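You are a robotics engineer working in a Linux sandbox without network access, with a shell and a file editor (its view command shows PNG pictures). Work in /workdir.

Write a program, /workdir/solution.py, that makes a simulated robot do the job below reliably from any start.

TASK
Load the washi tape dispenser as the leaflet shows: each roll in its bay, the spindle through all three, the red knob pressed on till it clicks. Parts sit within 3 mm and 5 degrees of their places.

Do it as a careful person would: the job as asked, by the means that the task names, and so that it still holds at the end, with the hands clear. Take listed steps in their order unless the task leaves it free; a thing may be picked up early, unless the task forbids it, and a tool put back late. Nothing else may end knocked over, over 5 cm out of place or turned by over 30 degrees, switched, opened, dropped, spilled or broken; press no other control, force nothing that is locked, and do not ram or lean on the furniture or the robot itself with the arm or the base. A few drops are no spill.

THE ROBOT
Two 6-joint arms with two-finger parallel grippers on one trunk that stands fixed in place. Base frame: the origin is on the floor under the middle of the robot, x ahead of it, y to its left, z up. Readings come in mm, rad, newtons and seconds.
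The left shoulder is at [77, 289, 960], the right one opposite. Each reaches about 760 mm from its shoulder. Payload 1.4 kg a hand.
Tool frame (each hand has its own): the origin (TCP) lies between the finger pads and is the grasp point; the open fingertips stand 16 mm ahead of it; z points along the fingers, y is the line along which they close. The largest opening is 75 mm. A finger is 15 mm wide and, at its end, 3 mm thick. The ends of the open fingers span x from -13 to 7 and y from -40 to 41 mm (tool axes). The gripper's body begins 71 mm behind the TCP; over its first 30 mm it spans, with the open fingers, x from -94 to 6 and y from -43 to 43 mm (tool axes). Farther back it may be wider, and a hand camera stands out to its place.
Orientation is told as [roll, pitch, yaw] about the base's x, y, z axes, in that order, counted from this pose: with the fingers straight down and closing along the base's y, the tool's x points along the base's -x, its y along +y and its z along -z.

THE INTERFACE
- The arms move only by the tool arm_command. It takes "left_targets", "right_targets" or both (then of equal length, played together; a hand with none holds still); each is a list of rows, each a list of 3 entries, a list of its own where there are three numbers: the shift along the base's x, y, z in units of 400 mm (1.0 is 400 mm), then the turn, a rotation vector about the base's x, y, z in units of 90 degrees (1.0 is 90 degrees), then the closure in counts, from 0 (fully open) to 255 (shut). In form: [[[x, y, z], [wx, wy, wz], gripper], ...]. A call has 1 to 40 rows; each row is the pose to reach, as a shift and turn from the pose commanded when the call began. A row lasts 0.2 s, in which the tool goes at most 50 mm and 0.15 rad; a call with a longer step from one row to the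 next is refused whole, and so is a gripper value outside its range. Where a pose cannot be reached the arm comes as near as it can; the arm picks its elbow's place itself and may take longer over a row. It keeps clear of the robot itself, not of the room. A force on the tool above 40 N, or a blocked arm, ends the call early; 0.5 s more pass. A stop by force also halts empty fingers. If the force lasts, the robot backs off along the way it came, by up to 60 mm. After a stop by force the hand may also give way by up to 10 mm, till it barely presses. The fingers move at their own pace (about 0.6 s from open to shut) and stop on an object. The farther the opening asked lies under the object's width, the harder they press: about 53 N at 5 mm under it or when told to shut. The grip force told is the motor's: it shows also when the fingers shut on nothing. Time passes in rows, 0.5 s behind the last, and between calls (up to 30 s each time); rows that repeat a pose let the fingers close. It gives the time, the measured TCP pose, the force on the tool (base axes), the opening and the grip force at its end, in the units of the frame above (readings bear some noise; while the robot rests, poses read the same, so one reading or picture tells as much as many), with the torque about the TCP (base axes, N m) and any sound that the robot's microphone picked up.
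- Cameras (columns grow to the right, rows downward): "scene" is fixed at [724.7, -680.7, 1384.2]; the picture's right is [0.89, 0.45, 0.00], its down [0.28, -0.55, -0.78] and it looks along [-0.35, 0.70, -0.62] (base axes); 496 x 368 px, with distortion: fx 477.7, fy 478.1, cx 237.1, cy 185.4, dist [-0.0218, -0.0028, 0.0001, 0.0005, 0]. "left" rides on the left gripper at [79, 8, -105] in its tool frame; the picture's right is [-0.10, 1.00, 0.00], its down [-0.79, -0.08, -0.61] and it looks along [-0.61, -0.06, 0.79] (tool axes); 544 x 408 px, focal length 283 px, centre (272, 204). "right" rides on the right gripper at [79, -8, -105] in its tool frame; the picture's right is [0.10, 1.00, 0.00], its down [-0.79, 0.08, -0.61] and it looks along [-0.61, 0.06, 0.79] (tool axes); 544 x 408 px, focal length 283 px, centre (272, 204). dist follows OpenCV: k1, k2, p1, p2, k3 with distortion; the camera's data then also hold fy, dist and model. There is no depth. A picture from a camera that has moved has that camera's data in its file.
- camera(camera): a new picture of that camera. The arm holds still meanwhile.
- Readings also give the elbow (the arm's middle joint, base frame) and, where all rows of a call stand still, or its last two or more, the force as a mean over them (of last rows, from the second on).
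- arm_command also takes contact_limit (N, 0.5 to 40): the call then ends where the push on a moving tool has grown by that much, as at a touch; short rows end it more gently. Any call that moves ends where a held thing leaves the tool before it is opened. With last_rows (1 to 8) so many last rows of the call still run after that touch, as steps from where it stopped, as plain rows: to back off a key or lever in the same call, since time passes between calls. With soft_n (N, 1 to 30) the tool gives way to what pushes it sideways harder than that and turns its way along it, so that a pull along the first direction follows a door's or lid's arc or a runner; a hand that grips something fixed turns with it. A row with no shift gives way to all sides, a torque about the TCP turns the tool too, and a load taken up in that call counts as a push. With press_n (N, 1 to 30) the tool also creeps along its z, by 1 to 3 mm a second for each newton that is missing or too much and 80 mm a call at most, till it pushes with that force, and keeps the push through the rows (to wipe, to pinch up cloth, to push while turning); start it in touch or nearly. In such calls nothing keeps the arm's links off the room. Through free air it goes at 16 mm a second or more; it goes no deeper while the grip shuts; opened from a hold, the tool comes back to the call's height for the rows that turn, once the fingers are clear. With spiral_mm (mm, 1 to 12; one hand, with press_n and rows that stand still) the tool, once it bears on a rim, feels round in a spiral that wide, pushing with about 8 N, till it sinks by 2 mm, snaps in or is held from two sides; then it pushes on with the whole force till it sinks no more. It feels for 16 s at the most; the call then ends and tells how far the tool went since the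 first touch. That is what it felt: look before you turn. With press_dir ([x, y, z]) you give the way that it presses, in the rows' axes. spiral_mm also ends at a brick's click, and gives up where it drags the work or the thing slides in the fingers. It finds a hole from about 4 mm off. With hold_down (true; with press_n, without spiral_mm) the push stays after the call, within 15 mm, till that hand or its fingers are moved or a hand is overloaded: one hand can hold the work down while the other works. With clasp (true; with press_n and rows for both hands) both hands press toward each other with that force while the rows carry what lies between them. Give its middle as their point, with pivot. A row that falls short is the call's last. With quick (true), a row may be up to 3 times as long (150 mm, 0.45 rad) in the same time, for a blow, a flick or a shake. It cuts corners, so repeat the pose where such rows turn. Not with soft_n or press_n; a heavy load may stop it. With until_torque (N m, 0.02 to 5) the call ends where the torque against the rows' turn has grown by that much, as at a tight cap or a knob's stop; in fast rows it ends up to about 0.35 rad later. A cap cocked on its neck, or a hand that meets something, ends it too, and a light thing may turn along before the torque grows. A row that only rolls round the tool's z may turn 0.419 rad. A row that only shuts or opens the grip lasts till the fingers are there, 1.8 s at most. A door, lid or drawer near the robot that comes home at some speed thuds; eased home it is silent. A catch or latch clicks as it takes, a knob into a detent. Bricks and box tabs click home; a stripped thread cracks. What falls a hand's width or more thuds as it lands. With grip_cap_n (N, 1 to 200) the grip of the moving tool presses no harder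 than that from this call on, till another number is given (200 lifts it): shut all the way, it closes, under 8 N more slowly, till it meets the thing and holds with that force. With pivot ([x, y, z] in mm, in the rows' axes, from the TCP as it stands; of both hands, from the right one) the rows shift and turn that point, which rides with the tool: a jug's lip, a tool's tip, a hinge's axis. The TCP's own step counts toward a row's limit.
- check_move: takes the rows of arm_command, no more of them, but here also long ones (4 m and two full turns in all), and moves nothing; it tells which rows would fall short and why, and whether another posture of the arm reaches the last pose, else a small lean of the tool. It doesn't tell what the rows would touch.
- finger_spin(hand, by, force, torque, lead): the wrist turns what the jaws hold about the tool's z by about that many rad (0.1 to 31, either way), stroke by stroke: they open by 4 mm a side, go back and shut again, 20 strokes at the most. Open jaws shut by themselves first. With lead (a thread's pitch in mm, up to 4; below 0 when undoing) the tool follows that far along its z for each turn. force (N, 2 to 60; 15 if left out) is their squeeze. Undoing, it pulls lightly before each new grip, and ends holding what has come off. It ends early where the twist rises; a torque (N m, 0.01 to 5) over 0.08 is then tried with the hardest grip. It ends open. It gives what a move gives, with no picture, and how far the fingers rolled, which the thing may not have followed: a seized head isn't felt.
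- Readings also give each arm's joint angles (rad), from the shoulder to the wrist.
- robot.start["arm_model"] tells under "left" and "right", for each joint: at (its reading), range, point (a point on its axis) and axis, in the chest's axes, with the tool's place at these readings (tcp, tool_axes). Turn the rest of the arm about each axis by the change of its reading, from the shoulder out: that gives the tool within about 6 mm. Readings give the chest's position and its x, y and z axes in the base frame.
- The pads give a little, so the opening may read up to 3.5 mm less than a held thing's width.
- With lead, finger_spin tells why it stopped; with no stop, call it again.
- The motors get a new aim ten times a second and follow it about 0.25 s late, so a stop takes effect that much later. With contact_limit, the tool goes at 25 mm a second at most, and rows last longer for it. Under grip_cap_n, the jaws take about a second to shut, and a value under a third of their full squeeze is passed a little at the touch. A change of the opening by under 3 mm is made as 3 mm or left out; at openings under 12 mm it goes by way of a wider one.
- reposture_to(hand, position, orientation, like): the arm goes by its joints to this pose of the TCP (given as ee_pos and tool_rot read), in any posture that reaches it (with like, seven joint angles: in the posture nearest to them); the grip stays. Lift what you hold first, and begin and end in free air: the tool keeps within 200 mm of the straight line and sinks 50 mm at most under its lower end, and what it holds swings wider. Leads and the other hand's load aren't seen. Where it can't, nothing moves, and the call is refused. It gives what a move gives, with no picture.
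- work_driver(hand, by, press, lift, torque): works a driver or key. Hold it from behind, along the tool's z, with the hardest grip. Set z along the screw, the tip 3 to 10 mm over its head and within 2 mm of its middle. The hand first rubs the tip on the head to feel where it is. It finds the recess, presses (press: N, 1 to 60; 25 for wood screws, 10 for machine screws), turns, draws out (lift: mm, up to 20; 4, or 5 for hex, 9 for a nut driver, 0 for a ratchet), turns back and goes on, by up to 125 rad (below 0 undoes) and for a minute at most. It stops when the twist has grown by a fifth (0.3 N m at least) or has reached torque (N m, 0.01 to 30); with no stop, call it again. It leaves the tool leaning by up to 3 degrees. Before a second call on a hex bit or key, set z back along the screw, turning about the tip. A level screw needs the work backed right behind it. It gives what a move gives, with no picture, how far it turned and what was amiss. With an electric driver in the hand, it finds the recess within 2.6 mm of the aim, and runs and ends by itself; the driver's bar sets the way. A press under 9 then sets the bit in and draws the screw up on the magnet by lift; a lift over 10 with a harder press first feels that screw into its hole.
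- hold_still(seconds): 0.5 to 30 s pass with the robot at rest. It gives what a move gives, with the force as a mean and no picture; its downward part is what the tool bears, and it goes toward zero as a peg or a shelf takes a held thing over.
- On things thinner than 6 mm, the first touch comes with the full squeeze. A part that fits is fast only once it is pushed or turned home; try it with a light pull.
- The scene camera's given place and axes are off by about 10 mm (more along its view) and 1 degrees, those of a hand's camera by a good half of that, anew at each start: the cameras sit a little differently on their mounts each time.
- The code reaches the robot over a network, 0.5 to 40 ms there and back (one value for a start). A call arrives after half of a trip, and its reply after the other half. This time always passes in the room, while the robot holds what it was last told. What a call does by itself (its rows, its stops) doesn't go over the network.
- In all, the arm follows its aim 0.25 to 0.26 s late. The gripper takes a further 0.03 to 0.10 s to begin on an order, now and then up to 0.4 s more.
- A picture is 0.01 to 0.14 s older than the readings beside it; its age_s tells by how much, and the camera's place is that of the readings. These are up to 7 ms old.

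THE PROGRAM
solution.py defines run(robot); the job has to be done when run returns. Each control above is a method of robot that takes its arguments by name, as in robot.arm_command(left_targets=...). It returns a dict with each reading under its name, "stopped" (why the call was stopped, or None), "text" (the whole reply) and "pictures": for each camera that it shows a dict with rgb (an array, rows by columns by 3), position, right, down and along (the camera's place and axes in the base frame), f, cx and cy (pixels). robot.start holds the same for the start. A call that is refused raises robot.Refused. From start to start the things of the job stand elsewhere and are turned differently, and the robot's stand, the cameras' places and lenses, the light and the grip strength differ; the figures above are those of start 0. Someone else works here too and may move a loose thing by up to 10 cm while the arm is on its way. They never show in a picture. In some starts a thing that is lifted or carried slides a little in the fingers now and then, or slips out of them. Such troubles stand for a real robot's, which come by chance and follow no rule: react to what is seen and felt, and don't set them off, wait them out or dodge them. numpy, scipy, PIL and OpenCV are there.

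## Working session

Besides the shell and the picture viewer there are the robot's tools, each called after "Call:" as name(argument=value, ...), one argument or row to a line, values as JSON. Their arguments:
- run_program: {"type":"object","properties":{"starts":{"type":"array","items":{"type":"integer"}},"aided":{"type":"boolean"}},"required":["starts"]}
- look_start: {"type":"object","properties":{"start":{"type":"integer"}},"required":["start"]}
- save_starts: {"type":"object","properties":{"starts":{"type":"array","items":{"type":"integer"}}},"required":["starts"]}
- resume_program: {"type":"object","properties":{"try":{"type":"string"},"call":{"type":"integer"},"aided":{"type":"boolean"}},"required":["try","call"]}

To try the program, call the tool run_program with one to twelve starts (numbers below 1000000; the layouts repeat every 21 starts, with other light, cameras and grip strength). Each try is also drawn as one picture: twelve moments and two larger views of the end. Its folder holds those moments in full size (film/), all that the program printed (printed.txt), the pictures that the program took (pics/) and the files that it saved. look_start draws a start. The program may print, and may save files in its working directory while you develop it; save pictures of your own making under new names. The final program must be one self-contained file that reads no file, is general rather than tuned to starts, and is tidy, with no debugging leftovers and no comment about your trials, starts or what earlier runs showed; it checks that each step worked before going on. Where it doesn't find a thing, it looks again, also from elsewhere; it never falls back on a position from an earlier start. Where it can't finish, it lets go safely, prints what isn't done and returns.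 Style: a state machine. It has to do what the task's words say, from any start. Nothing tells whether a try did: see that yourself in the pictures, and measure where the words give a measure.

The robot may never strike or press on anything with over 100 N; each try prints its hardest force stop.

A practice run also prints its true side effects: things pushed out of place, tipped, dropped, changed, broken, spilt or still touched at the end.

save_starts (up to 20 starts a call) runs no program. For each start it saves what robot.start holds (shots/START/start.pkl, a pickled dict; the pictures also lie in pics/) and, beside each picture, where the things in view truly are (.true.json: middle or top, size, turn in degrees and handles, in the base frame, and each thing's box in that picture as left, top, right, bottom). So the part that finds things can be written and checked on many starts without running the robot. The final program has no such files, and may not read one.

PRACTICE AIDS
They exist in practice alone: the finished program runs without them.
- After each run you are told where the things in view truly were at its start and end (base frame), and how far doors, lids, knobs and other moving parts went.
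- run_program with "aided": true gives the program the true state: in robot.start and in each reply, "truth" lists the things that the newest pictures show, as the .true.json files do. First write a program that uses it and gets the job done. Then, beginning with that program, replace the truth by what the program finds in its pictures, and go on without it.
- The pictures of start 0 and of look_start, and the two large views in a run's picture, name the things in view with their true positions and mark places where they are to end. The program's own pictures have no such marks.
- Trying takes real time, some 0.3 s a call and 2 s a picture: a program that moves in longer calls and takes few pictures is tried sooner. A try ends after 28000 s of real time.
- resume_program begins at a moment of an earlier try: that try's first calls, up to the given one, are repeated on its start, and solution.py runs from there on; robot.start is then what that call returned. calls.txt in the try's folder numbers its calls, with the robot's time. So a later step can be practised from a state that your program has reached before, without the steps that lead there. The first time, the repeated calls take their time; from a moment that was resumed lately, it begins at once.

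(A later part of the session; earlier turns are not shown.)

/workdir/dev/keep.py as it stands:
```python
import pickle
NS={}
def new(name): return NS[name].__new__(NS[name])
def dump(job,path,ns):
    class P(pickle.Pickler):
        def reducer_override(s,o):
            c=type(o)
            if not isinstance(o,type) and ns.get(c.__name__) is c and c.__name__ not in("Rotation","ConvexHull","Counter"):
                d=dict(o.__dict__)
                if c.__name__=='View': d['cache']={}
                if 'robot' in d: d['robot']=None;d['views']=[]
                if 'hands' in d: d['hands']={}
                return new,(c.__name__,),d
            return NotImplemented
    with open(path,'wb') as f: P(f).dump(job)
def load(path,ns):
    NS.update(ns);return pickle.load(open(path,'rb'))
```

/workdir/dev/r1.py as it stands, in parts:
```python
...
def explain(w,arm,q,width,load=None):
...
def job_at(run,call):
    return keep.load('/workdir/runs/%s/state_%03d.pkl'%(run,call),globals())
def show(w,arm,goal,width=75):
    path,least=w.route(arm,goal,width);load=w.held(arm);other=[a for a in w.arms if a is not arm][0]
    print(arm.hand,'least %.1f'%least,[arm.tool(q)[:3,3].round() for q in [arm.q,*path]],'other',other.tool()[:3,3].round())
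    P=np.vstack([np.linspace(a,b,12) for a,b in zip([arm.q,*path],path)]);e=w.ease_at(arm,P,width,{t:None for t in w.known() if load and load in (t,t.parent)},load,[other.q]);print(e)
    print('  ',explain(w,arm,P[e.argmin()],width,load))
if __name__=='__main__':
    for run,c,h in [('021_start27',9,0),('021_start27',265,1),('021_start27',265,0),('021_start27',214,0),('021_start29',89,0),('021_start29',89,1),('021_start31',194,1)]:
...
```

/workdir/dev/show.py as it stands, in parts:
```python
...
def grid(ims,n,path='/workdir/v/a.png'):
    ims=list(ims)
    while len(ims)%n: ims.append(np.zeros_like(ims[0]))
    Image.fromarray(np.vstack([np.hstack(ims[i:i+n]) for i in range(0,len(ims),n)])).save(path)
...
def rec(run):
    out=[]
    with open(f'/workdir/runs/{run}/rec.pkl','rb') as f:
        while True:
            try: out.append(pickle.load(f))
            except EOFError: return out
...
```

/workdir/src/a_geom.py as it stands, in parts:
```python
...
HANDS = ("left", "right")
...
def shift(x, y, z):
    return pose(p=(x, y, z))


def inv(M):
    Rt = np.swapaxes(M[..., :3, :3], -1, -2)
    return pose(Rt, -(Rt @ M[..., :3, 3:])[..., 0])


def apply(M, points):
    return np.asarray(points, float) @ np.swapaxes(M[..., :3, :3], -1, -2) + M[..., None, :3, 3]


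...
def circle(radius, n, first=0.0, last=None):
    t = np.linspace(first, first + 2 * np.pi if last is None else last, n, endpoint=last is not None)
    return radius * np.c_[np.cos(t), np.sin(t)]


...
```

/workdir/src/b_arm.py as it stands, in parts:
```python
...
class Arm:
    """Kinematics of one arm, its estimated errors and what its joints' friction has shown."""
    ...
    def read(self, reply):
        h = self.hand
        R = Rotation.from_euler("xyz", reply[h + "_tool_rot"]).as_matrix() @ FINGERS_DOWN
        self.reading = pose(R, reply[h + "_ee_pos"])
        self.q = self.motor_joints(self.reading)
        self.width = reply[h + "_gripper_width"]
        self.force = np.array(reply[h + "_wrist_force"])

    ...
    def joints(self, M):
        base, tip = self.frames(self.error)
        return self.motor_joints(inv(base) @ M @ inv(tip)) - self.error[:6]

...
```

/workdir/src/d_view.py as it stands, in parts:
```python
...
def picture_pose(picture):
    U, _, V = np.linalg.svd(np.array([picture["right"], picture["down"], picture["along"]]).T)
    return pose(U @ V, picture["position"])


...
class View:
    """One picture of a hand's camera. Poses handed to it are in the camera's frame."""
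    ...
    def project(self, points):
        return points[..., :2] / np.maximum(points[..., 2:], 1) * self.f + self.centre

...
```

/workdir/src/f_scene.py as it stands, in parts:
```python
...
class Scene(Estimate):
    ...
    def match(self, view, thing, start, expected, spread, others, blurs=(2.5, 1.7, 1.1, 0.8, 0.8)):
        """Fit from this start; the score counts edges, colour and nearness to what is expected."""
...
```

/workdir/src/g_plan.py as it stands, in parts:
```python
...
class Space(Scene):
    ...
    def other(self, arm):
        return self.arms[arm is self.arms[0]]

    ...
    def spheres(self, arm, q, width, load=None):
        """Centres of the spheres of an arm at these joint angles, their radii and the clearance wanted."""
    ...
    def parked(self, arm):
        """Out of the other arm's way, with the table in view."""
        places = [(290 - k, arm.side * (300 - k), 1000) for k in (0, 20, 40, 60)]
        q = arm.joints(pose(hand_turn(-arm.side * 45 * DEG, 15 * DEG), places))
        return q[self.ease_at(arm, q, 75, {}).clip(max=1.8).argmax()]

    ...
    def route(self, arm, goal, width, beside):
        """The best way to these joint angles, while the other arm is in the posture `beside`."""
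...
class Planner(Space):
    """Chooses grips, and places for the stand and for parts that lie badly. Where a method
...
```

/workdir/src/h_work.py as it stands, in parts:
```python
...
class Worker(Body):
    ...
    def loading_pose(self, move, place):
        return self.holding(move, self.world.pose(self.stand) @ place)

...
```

```bash
cd /workdir/dev && export OMP_NUM_THREADS=1 OPENBLAS_NUM_THREADS=1 && awk '$1+0>=48 && $1+0<=72' ../runs/022_start27/log.txt | grep -v "CHECKP\|pic\|judge" | cut -c1-200; awk '$1+0>=264 && $1+0<=272' ../runs/022_start55/log.txt | grep -v "CHECKP\|pic\|judge" | cut -c1-200; python - <<'E'
s=open('r1.py').read()
s=s.replace("path,least=w.route(arm,goal,width);","r=w.route(arm,goal,width,w.other(arm).q);path,least=r.path,r.ease;")
s=s[:s.index("if __name__")]
open('r1.py','w').write(s)
E
ls ../runs/022_start27/state*; cat > r3.py <<'E'
from r1 import *
j=job_at('022_start27',54);w=j.world;m=j.move
show(w,m.arm,m.arm.joints(j.loading_pose(m,shift(5,0,68)@m.end)),46)
print(m.end,m.grip)
j=job_at('022_start55',267);w=j.world
show(w,j.right,w.parked(j.right));show(w,j.left,w.parked(j.left))
R=rec('022_start55');n,k,r=R[268];print(r['text']);print(np.array([x[0] for x in k['right_targets']])*400);print(R[265][2]['text'][:600])
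E
python r3.py
```

```text
 48   glide right 2 miss 3.0 [-0.9 -1.6 -2.3]
 49   glide right 3 miss 0.8 [ 0.7  0.1 -0.3]
 51 clasp teal 46.8 [ 0.6 -0.2  1.2  0.1  0.1  0.3]
 52   glide right 0 miss 3.6 [-0.3 -0.7  3.5]
 53 == STATE seat_roll
 53 go right 2 2.0
 54 go left 4 0.2
 54 TROUBLE there is no free way
 54 == STATE recover
 54 == STATE search
 56 go left 1 2.0
 58 == STATE choose
 58 world sta(540,-179,736|-59) tea(536,-152,841|-59) pin(408,12,745|131) yel(388,-143,750|126) spi(574,-336,761|140) kno(314,-69,746|6) table 737.5
 58 == STATE go_on
 58 == STATE seat_roll
 58 go left 4 0.1
 58 TROUBLE there is no free way
 58 == STATE recover
 58 == STATE search
 61     loosen pink left [ 0.   6.6  4.7  5.8 -0.1  0. ]
 61 == STATE choose
 61 world sta(540,-179,736|-59) tea(536,-152,841|-59) pin(412,19,745|137) yel(388,-143,750|121) spi(574,-336,761|140) kno(314,-69,746|5) table 737.6
 61 == STATE go_on
 61 == STATE seat_roll
 61 go left 4 0.1
 61 TROUBLE there is no free way
 61 == STATE recover
 61 == STATE search
 64 == STATE choose
 64 world sta(540,-179,736|-59) tea(536,-152,841|-59) pin(412,19,745|146) yel(388,-143,750|120) spi(574,-336,761|140) kno(314,-69,746|3) table 737.7
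 64 == STATE go_on
 64 == STATE set_down
 64 go left 1 2.0
 65 go right 2 1.4
 66 TEXT ['stopped in row 40 (right hand): the held thing left the tool; the commanded pose is now the measured one']
 67 TROUBLE stopped in row 40 (right hand): the held thing left the tool; the commanded pose is now the measured one
 67 == STATE recover
 68   glide right 0 miss 1.9 [-1.1  0.4 -1.6]
 68 == STATE search
 70 go right 1 1.5
 72 find teal 0.59 [486. -24. 748.] [ 0. -0. -1.];
 72 == STATE choose
 72 world sta(540,-179,736|-59) tea(486,-23,747|74) pin(413,19,745|144) yel(388,-143,750|121) spi(574,-336,761|140) kno(314,-69,746|6) table 737.5
 72 == STATE fetch teal right 0.9 load
 72 go right 1 2.0
265   glide right 0 miss 2.0 [-1.3 -0.7  1.4]
267 seated spindle [ 1.  -0.2 -0.1] [-57.  -0.  -0.]
267 == STATE choose
267 world sta(521,83,738|-59) tea(515,111,781|-59) pin(528,89,781|-59) yel(541,67,781|-59) spi(559,36,781|120) kno(338,255,748|116) table 739.1
267 == STATE fetch knob left 1.6 load
267 go right 1 2.0
268 TEXT ['stopped in row 14 (right hand): the force on the tool passed its limit at 40 N (the readings are from after the stop); the commanded pose is now the measured one']
269 TROUBLE stopped in row 14 (right hand): the force on the tool passed its limit at 40 N (the readings are from after the stop); the commanded pose is now the measured one
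269 == STATE recover
269 == STATE search
271 go right 1 2.0 makes way -0.8
272 go left 1 2.0
../runs/022_start27/state_000.pkl
../runs/022_start27/state_009.pkl
../runs/022_start27/state_026.pkl
../runs/022_start27/state_038.pkl
../runs/022_start27/state_053.pkl
../runs/022_start27/state_054.pkl
../runs/022_start27/state_058.pkl
../runs/022_start27/state_061.pkl
../runs/022_start27/state_064.pkl
../runs/022_start27/state_067.pkl
../runs/022_start27/state_068.pkl
../runs/022_start27/state_072.pkl
../runs/022_start27/state_085.pkl
../runs/022_start27/state_086.pkl
../runs/022_start27/state_090.pkl
../runs/022_start27/state_093.pkl
../runs/022_start27/state_094.pkl
../runs/022_start27/state_097.pkl
../runs/022_start27/state_108.pkl
../runs/022_start27/state_118.pkl
../runs/022_start27/state_130.pkl
../runs/022_start27/state_131.pkl
../runs/022_start27/state_135.pkl
../runs/022_start27/state_141.pkl
../runs/022_start27/state_145.pkl
../runs/022_start27/state_151.pkl
../runs/022_start27/state_155.pkl
../runs/022_start27/state_160.pkl
../runs/022_start27/state_161.pkl
../runs/022_start27/state_163.pkl
../runs/022_start27/state_164.pkl
../runs/022_start27/state_165.pkl
../runs/022_start27/state_166.pkl
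right least 2.0 [array([ 532., -146.,  849.]), array([ 534., -147.,  852.])] other [ 270.  284. 1001.]
[2. 2. 2. 2. 2. 2. 2. 2. 2. 2. 2. 2.]
   room 2.1 | load-stand 3.3 at [ 531. -146.  820.]| arms f1-hand[-89. -52. -67.] 16.5
[[  1.   0.   0. -27.]
 [  0.   1.   0.   9.]
 [  0.   0.   1.  43.]
 [  0.   0.   0.   1.]] [[-0.5  0.   0.8 -8.4]
 [ 0.   1.   0.   0. ]
 [-0.8  0.  -0.5  4.2]
 [ 0.   0.   0.   1. ]]
right least 2.0 [array([542.,  23., 827.]), array([ 290., -300., 1000.])] other [388.  46. 913.]
[2. 2. 2. 2. 2. 2. 2. 2. 2. 2. 2. 2.]
   room 4.0 | elbow-trunk 7.7 at [ 246. -177. 1135.]| arms end-hand[  1. -66. -67.] 3.1
left least 1.3 [array([388.,  46., 913.]), array([388.,  46., 943.]), array([331., 193., 999.]), array([ 290.,  300., 1000.])] other [542.  23. 827.]
[1.3 1.3 1.4 1.4 1.5 1.6 1.7 1.7 1.7 1.6 1.6 1.5 1.5 2.  2.  2.  2.  2.  2.  2.  2.  2.  2.  2.  2.  2.  2.  2.  2.  2.  2.  2.  2.  2.  2.  2. ]
   room 4.3 | end-trunk 5.8 at [ 237.  134. 1084.]| arms hand[ -6. -40.  15.]-hand[  25.    0. -125.] 1.3
t: 426.9
left_ee_pos: [353.2, -61.6, 979.8]
left_tool_rot: [-1.08, -0.115, 0.846]
left_wrist_force: [-3.3, 1.0, 0.7]
left_wrist_torque: [0.11, 0.03, 0.12]
left_gripper_width: 74.6
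left_finger_force: 0.1
left_joint angles: [0.857, 0.044, 0.0, 2.29, -0.271, 1.74, 1.532]
left_elbow: [81.1, 276.2, 1224.1]
right_ee_pos: [482.2, -117.1, 955.9]
right_tool_rot: [0.365, -0.498, -0.358]
right_wrist_force: [-2.8, -1.2, -0.8]
right_wrist_torque: [-0.09, -0.01, 0.0]
right_gripper_width: 75.0
right_finger_force: 0.1
right_joint angles: [0.361, 0.316, 0.0, 1.642, 0.576, 1.595, 0.618]
right_elbow: [154.9, -264.1, 1211.2]
left joints allow a turn about the tool's z of: [3.665, -0.524]
right joints allow a turn about the tool's z of: [1.396, -2.793]
chest position: [0.0, -0.1, 960.0]
chest axes: [[1.0, 0.0, 0.0001], [0.0, 1.0, 0.0], [-0.0001, 0.0, 1.0]]
stops so far: 1, the hardest at 40 N
stopped in row 14 (right hand): the force on the tool passed its limit at 40 N (the readings are from after the stop); the commanded pose is now the measured one
[[  -4.   -10.7    7.7]
 [  -6.9  -21.1   13.4]
 [ -11.1  -34.7   20.7]
 [ -17.5  -52.9   30.3]
 [ -26.7  -76.    42.3]
 [ -39.6 -104.    56.6]
 [ -47.8 -120.    64.7]
 [ -56.4 -135.8   72.7]
 [ -66.6 -152.9   81.2]
 [ -77.2 -169.7   89.4]
 [ -88.8 -186.7   97.8]
 [-100.9 -203.3  105.8]
 [-113.4 -219.2  113.5]
 [-126.2 -234.4  120.8]
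 [-138.7 -248.2  127.3]
 [-151.4 -261.2  133.3]
 [-163.1 -272.4  138.5]
 [-174.9 -282.9  143.2]
 [-195.4 -299.3  150.5]
 [-212.2 -311.1  155.6]
 [-225.4 -319.3  158.9]
 [-235.3 -324.9  161.1]
 [-242.9 -328.7  162.6]
 [-249.2 -331.7  163.7]
 [-249.2 -331.7  163.7]
 [-249.2 -331.7  163.7]
 [-243.8 -332.   163.4]]
t: 423.1
left_ee_pos: [391.3, 42.9, 913.0]
left_tool_rot: [-0.841, -0.333, 1.15]
left_wrist_force: [0.1, -0.5, -0.1]
left_wrist_torque: [0.03, 0.04, 0.0]
left_gripper_width: 74.6
left_finger_force: 0.0
left_joint angles: [0.742, 0.059, 0.0, 2.337, -0.047, 2.028, 1.546]
left_elbow: [86.0, 276.1, 1224.0]
right_ee_pos: [537.8, 26.4, 835.1]
right_tool_rot: [0.567, -0.189, -1.105]
right_wrist_force: [1.1, 0.7, 0.1]
right_wrist_torque: [-0.04, 0.02, 0.01]
right_gripper_width: 40.4
right_finger_force: 0.1
right_joint angles: [0.59, 0.831, 0.0, 1.363, 0.393, 1.796, 1.574]
right_elbow: [238.9, -180.9, 
```

```bash
cd /workdir/dev && export OMP_NUM_THREADS=1 OPENBLAS_NUM_THREADS=1 && awk '$1+0>=118 && $1+0<=165' ../runs/022_start27/log.txt | grep -v "CHECKP\|pic\|judge\|world\|choose" | cut -c1-200; cat > r3.py <<'E'
from r1 import *
for c in (130,141,163):
    j=job_at('022_start27',c);w=j.world;m=j.move
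    print(c,j.left.q,j.right.q,j.right.aim,j.right.moves_since_stop,j.right.bias*1000);print(explain(w,j.right,j.right.q,46,m.thing));print(explain(w,j.left,j.left.q,75))
R=rec('022_start27');n,k,r=R[164];
for h in HANDS:
    a=np.array([x[0] for x in k[h+'_targets']])*400;b=np.array([x[1] for x in k[h+'_targets']])*1.57;print(np.linalg.norm(np.diff(a,axis=0),axis=1),100*np.linalg.norm(np.diff(b,axis=0),axis=1))
for i in range(124,131):
    n,k,r=R[i]
    if n=='arm_command': print(i,[r[h+x] for h in HANDS for x in('_ee_pos','_wrist_force')])
E
python r3.py
```

```text
118     loosen teal right [-0.5 -2.1 -0.2  0.1 -0.6  0.3]
118 == STATE seat_roll
118 go right 1 1.5
119 go left 4 0.3
123     loosen teal right [ 0.2  1.6  0.2  0.  -0.9 -0. ]
123 find spindle
124   glide right 0 miss 1.4 [-0.3 -1.  -1. ]
125   glide right 1 miss 1.7 [-0.1 -1.4 -0.9]
126   glide right 2 miss 1.7 [-0.1 -1.4 -0.9]
127   glide right 3 miss 1.7 [-0.1 -1.4 -0.9]
129 bring teal [-22.   9.  98.] off [-0.8  0.9  0.8] 0.3 in hand [ 0.1 -0.5  1.  -0.1 -2.2 -0.1]
130   glide right 0 miss 23.9 [ -1.8   1.6 -23.8]
130 TROUBLE something is in the way
130 == STATE recover
131   glide right 0 miss 21.8 [  0.6   1.7 -21.7]
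131 == STATE search
133 go left 1 1.8
135 == STATE go_on
135 == STATE seat_roll
135 go right 1 2.0
136 go left 5 0.1
140 find spindle
141   glide right 0 miss 37.2 [  3.9   5.4 -36.6]
141 TROUBLE something is in the way
141 == STATE recover
141 == STATE search
143 go left 2 1.3
145 == STATE go_on
145 == STATE seat_roll
145 go right 1 2.0
146 go left 5 0.1
151   glide right 0 miss 38.1 [  5.2   5.5 -37.3]
151 TROUBLE something is in the way
151 == STATE recover
151 == STATE search
153 go left 1 0.2
155 == STATE go_on
155 == STATE set_down
155 go left 2 0.2
156 go right 1 2.0
159     loosen teal right [ 4.3 -1.3 -2.2 -0.1  0.8 -0. ]
160   glide right 0 miss 40.1 [  1.1   4.6 -39.8]
160 TROUBLE something is in the way
160 == STATE recover
161   glide right 0 miss 38.8 [  1.6   4.6 -38.4]
161 == STATE search
163 == STATE go_on
163 == STATE set_down
163 go left 1 0.2
164 TROUBLE row 9 steps farther than a row can; nothing moved
164 == STATE give_up
164 go left 1 0.2
165 TROUBLE row 9 steps farther than a row can; nothing moved
165 == STATE give_up
165 go left 1 0.2
130 [1.  0.2 1.9 0.6 2.4 1.3] [0.6 1.  1.1 1.1 2.6 1.5] [0.6 1.  1.1 1.  2.6 1.5] 4 [-2.9 -1.3 -3.9 -0.5  7.   2.8]
room 2.3 | load-stand 2.0 at [ 532. -148.  813.]| arms f3-motor 1.7
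room 3.9 | wrist-trunk 7.0 at [ 251.   12. 1078.]| arms motor-f3 1.7
141 [1.1 0.1 1.9 0.3 2.4 1.1] [0.5 0.9 1.  1.2 2.6 1.5] [0.5 1.  1.1 1.1 2.6 1.5] 4 [-2.9 -1.3 -3.9 -0.5  7.   2.8]
room 2.3 | motor-leaf 5.7 at [ 525.  -25. 1004.]| arms f2-hand[-29. -52. -67.] 1.3
room 3.3 | wrist-trunk 6.0 at [ 218.    2. 1114.]| arms hand[-29. -66. -67.]-f2 1.3
163 [0.9 0.2 1.1 1.5 2.6 1.1] [ 0.9  0.7  1.4  0.9  2.2 -1.9] [ 0.9  0.8  1.3  0.8  2.2 -1.8] 4 [-2.9 -1.3 -3.9 -0.5  7.   2.8]
room 1.5 | motor-leaf 6.9 at [ 397.   85. 1012.]| arms f1-hand[  1. -52. -67.] 2.5
room 0.2 | elbow-trunk 14.8 at [  92.  244. 1220.]| arms hand[  7. -41.   8.]-end 1.9
[16.9 18.3 19.7 21.1 22.4 23.7 25.1 26.4 27.6 28.9  7.3  9.1 11.5 14.2 16.9 19.1 20.6 21.3 21.1 20.  18.1 15.9 13.3 10.8  8.5  6.5  4.9  3.8  3.2  0.   0.   0.6] [12.5 12.7 12.9 13.3 13.7 14.3 14.9 15.5 16.2 17.   4.3  5.3  6.7  8.3  9.8 11.2 12.1 12.6 12.7 12.3 11.5 10.4  9.1  7.7  6.3  5.   3.9  3.1  2.7  0.   0.   1.3]
[0. 0. 0. 0. 0. 0. 0. 0. 0. 0. 0. 0. 0. 0. 0. 0. 0. 0. 0. 0. 0. 0. 0. 0. 0. 0. 0. 0. 0. 0. 0. 0.] [0. 0. 0. 0. 0. 0. 0. 0. 0. 0. 0. 0. 0. 0. 0. 0. 0. 0. 0. 0. 0. 0. 0. 0. 0. 0. 0. 0. 0. 0. 0. 0.]
124 [[361.2, 26.6, 937.8], [-0.3, 2.7, 0.4], [527.7, -147.5, 848.2], [-1.0, -1.7, -1.0]]
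125 [[361.2, 26.5, 937.8], [-0.3, 2.2, 0.4], [527.5, -147.1, 848.1], [-0.6, -0.2, -0.1]]
126 [[361.2, 26.4, 937.9], [-0.3, 2.0, 0.2], [527.5, -147.1, 848.1], [0.4, -0.2, 0.7]]
127 [[361.2, 26.4, 937.9], [-0.2, 2.5, -1.4], [527.5, -147.1, 848.1], [0.5, -0.2, 0.0]]
130 [[361.2, 26.3, 937.9], [-1.2, 1.8, -0.1], [527.5, -147.2, 848.1], [-1.1, -0.2, -0.2]]
```

```bash
cd /workdir/dev && export OMP_NUM_THREADS=1 OPENBLAS_NUM_THREADS=1 && cat > r3.py <<'E'
from lib import *
import re
from collections import Counter
for d in sorted(glob.glob('/workdir/runs/0[12]*/rec.pkl')):
    run=d.split('/')[-2]
    if run<'019': continue
    for i,(n,k,r) in enumerate(rec(run)):
        if isinstance(r,dict) and n!='start':
            ex=[l for l in r['text'].split('\n') if l.startswith(('left','right')) and not re.match(r'(left|right)(_| joints allow)',l)]
            if ex: print(run,i,[e[:260] for e in ex])
print([k for k in r])
E
python r3.py | head -40
```

```text
022_start27 120 ['left hand out of reach, approached as far as the arm can: row 25 (row 25: the arm would meet the other arm; short by 24.0 mm and 0.122 rad)']
022_start27 121 ['left hand out of reach, approached as far as the arm can: row 1 (row 1: the arm would meet the other arm; short by 6.0 mm and 0.0 rad)']
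022_start27 125 ['right hand out of reach, approached as far as the arm can: row 1 (row 1: the arm would meet the other arm; short by 5.0 mm and 0.017 rad)']
022_start27 126 ['right hand out of reach, approached as far as the arm can: row 1 (row 1: the arm would meet the other arm; short by 11.0 mm and 0.017 rad)']
022_start27 127 ['right hand out of reach, approached as far as the arm can: row 1 (row 1: the arm would meet the other arm; short by 12.0 mm and 0.017 rad)']
022_start27 130 ['right hand out of reach, approached as far as the arm can: row 1 (row 1: the arm would meet the other arm; short by 16.0 mm and 0.017 rad)']
022_start27 137 ['left hand out of reach, approached as far as the arm can: row 1 (row 1: joint 4 at its end (1 is at the shoulder); short by 22.0 mm and 0.052 rad)']
022_start27 138 ['left hand out of reach, approached as far as the arm can: row 23 (row 23: the arm would meet the other arm; short by 6.0 mm and 0.0 rad)']
022_start27 141 ['right hand out of reach, approached as far as the arm can: row 2 (row 2: the arm would meet the other arm; short by 10.0 mm and 0.017 rad)']
022_start27 144 ['left hand out of reach, approached as far as the arm can: row 11 (row 11: joint 4 at its end (1 is at the shoulder); short by 17.0 mm and 0.087 rad)']
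022_start27 147 ['left hand out of reach, approached as far as the arm can: row 1 (row 1: joint 4 at its end (1 is at the shoulder); short by 35.0 mm and 0.052 rad)']
022_start27 148 ['left hand out of reach, approached as far as the arm can: row 7 (row 7: joint 4 at its end (1 is at the shoulder); short by 9.0 mm and 0.035 rad)']
022_start27 154 ['left hand out of reach, approached as far as the arm can: row 1 (row 1: joint 4 at its end (1 is at the shoulder); short by 31.0 mm and 0.07 rad)']
022_start27 156 ['left hand out of reach, approached as far as the arm can: row 1 (row 1: joint 4 at its end (1 is at the shoulder); short by 15.0 mm and 0.122 rad)']
['stopped', 'text', 't', 'left_ee_pos', 'left_tool_rot', 'left_wrist_force', 'left_wrist_torque', 'left_gripper_width', 'left_finger_force', 'left_joint angles', 'left_elbow', 'right_ee_pos', 'right_tool_rot', 'right_wrist_force', 'right_wrist_torque', 'right_gripper_width', 'right_finger_force', 'right_joint angles', 'right_elbow', "left joints allow a turn about the tool's z of", "right joints allow a turn about the tool's z of", 'chest position', 'chest axes', 'pictures']
```

```bash
cd /workdir/dev && export OMP_NUM_THREADS=1 OPENBLAS_NUM_THREADS=1 && cat > t3.py <<'E'
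from lib import *
from PIL import Image
ims=[]
def one(run,i):
    st=rec(run)[0][2];p=st['pictures']['scene'];arms=[Arm(st,h) for h in HANDS];w=Planner(arms)
    fs=sorted(glob.glob(f'/workdir/runs/{run}/film/*'));f=fs[i];print(f)
    return st,p,arms,w,fs
st,p,arms,w,fs=one('022_start27',0);print([os.path.basename(f) for f in fs]);a=arms[0];print(a.fore,a.bend,a.upper,a.shoulder,a.base,a.limits)
E
python t3.py; head -5 ../runs/022_start27/calls.txt
```

```text
/workdir/runs/022_start27/film/00_0s.png
['00_0s.png', '01_40s.png', '02_52s.png', '03_69s.png', '04_82s.png', '05_107s.png', '06_122s.png', '07_149s.png', '08_176s.png', '09_213s.png', '10_237s.png', '11_276s.png']
252.31548052558406 -0.24031351615713317 263.96060363429683 20.011244690204673 [ 60.1 300.2 960.2] [[-2.6  3. ]
 [-1.5  2.1]
 [ 0.   3.1]
 [-1.5  1.5]
 [ 0.   3.1]
 [-2.1  2.1]]
1 2.5 s arm_command
2 2.5 s camera
3 2.5 s camera
4 4.4 s arm_command
5 4.4 s camera
```

```bash
cd /workdir/dev && export OMP_NUM_THREADS=1 OPENBLAS_NUM_THREADS=1 && cat > t3.py <<'E'
from lib import *
from PIL import Image
ims=[]
def one(run,i):
    R=rec(run);st=R[0][2];p=dict(st['pictures']['scene']);arms=[Arm(st,h) for h in HANDS];w=Planner(arms)
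    f=sorted(glob.glob(f'/workdir/runs/{run}/film/*'))[i];t=int(f.split('_')[-1][:-5])
    r=min((r for n,k,r in R if isinstance(r,dict)),key=lambda r:abs(r['t']-t));print(t,r['t'])
    for a in arms: a.read(r)
    p['rgb']=np.array(Image.open(f).convert('RGB'));v=View(p,arms[0]);k=1.6;im=cv2.resize((255*(v.image/255)**.7).astype(np.uint8),None,fx=k,fy=k,interpolation=cv2.INTER_CUBIC)
    for a in arms:
        c,rad,_=w.spheres(a,a.q[None],a.width);P=apply(inv(picture_pose(p)),c[0])
        for x,r_ in zip(P,rad):
            if r_>14: cv2.circle(im,tuple((v.project(x)*k).astype(int).tolist()),int(r_*v.f[0]*k/x[2]),(255,0,0) if a.side>0 else (0,0,255),1)
    ims.append(im)
for a in [('021_start27',1),('021_start27',8),('021_start29',3),('021_start29',5)]: one(*a)
grid(ims,2)
E
python t3.py
```

```text
Traceback (most recent call last):
  File "/workdir/dev/t3.py", line 15, in <module>
    for a in [('021_start27',1),('021_start27',8),('021_start29',3),('021_start29',5)]: one(*a)
                                                                                        ~~~^^^^
  File "/workdir/dev/t3.py", line 7, in one
    r=min((r for n,k,r in R if isinstance(r,dict)),key=lambda r:abs(r['t']-t));print(t,r['t'])
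  File "/workdir/dev/t3.py", line 7, in <lambda>
    r=min((r for n,k,r in R if isinstance(r,dict)),key=lambda r:abs(r['t']-t));print(t,r['t'])
                                                                    ~^^^^^
KeyError: 't'
```

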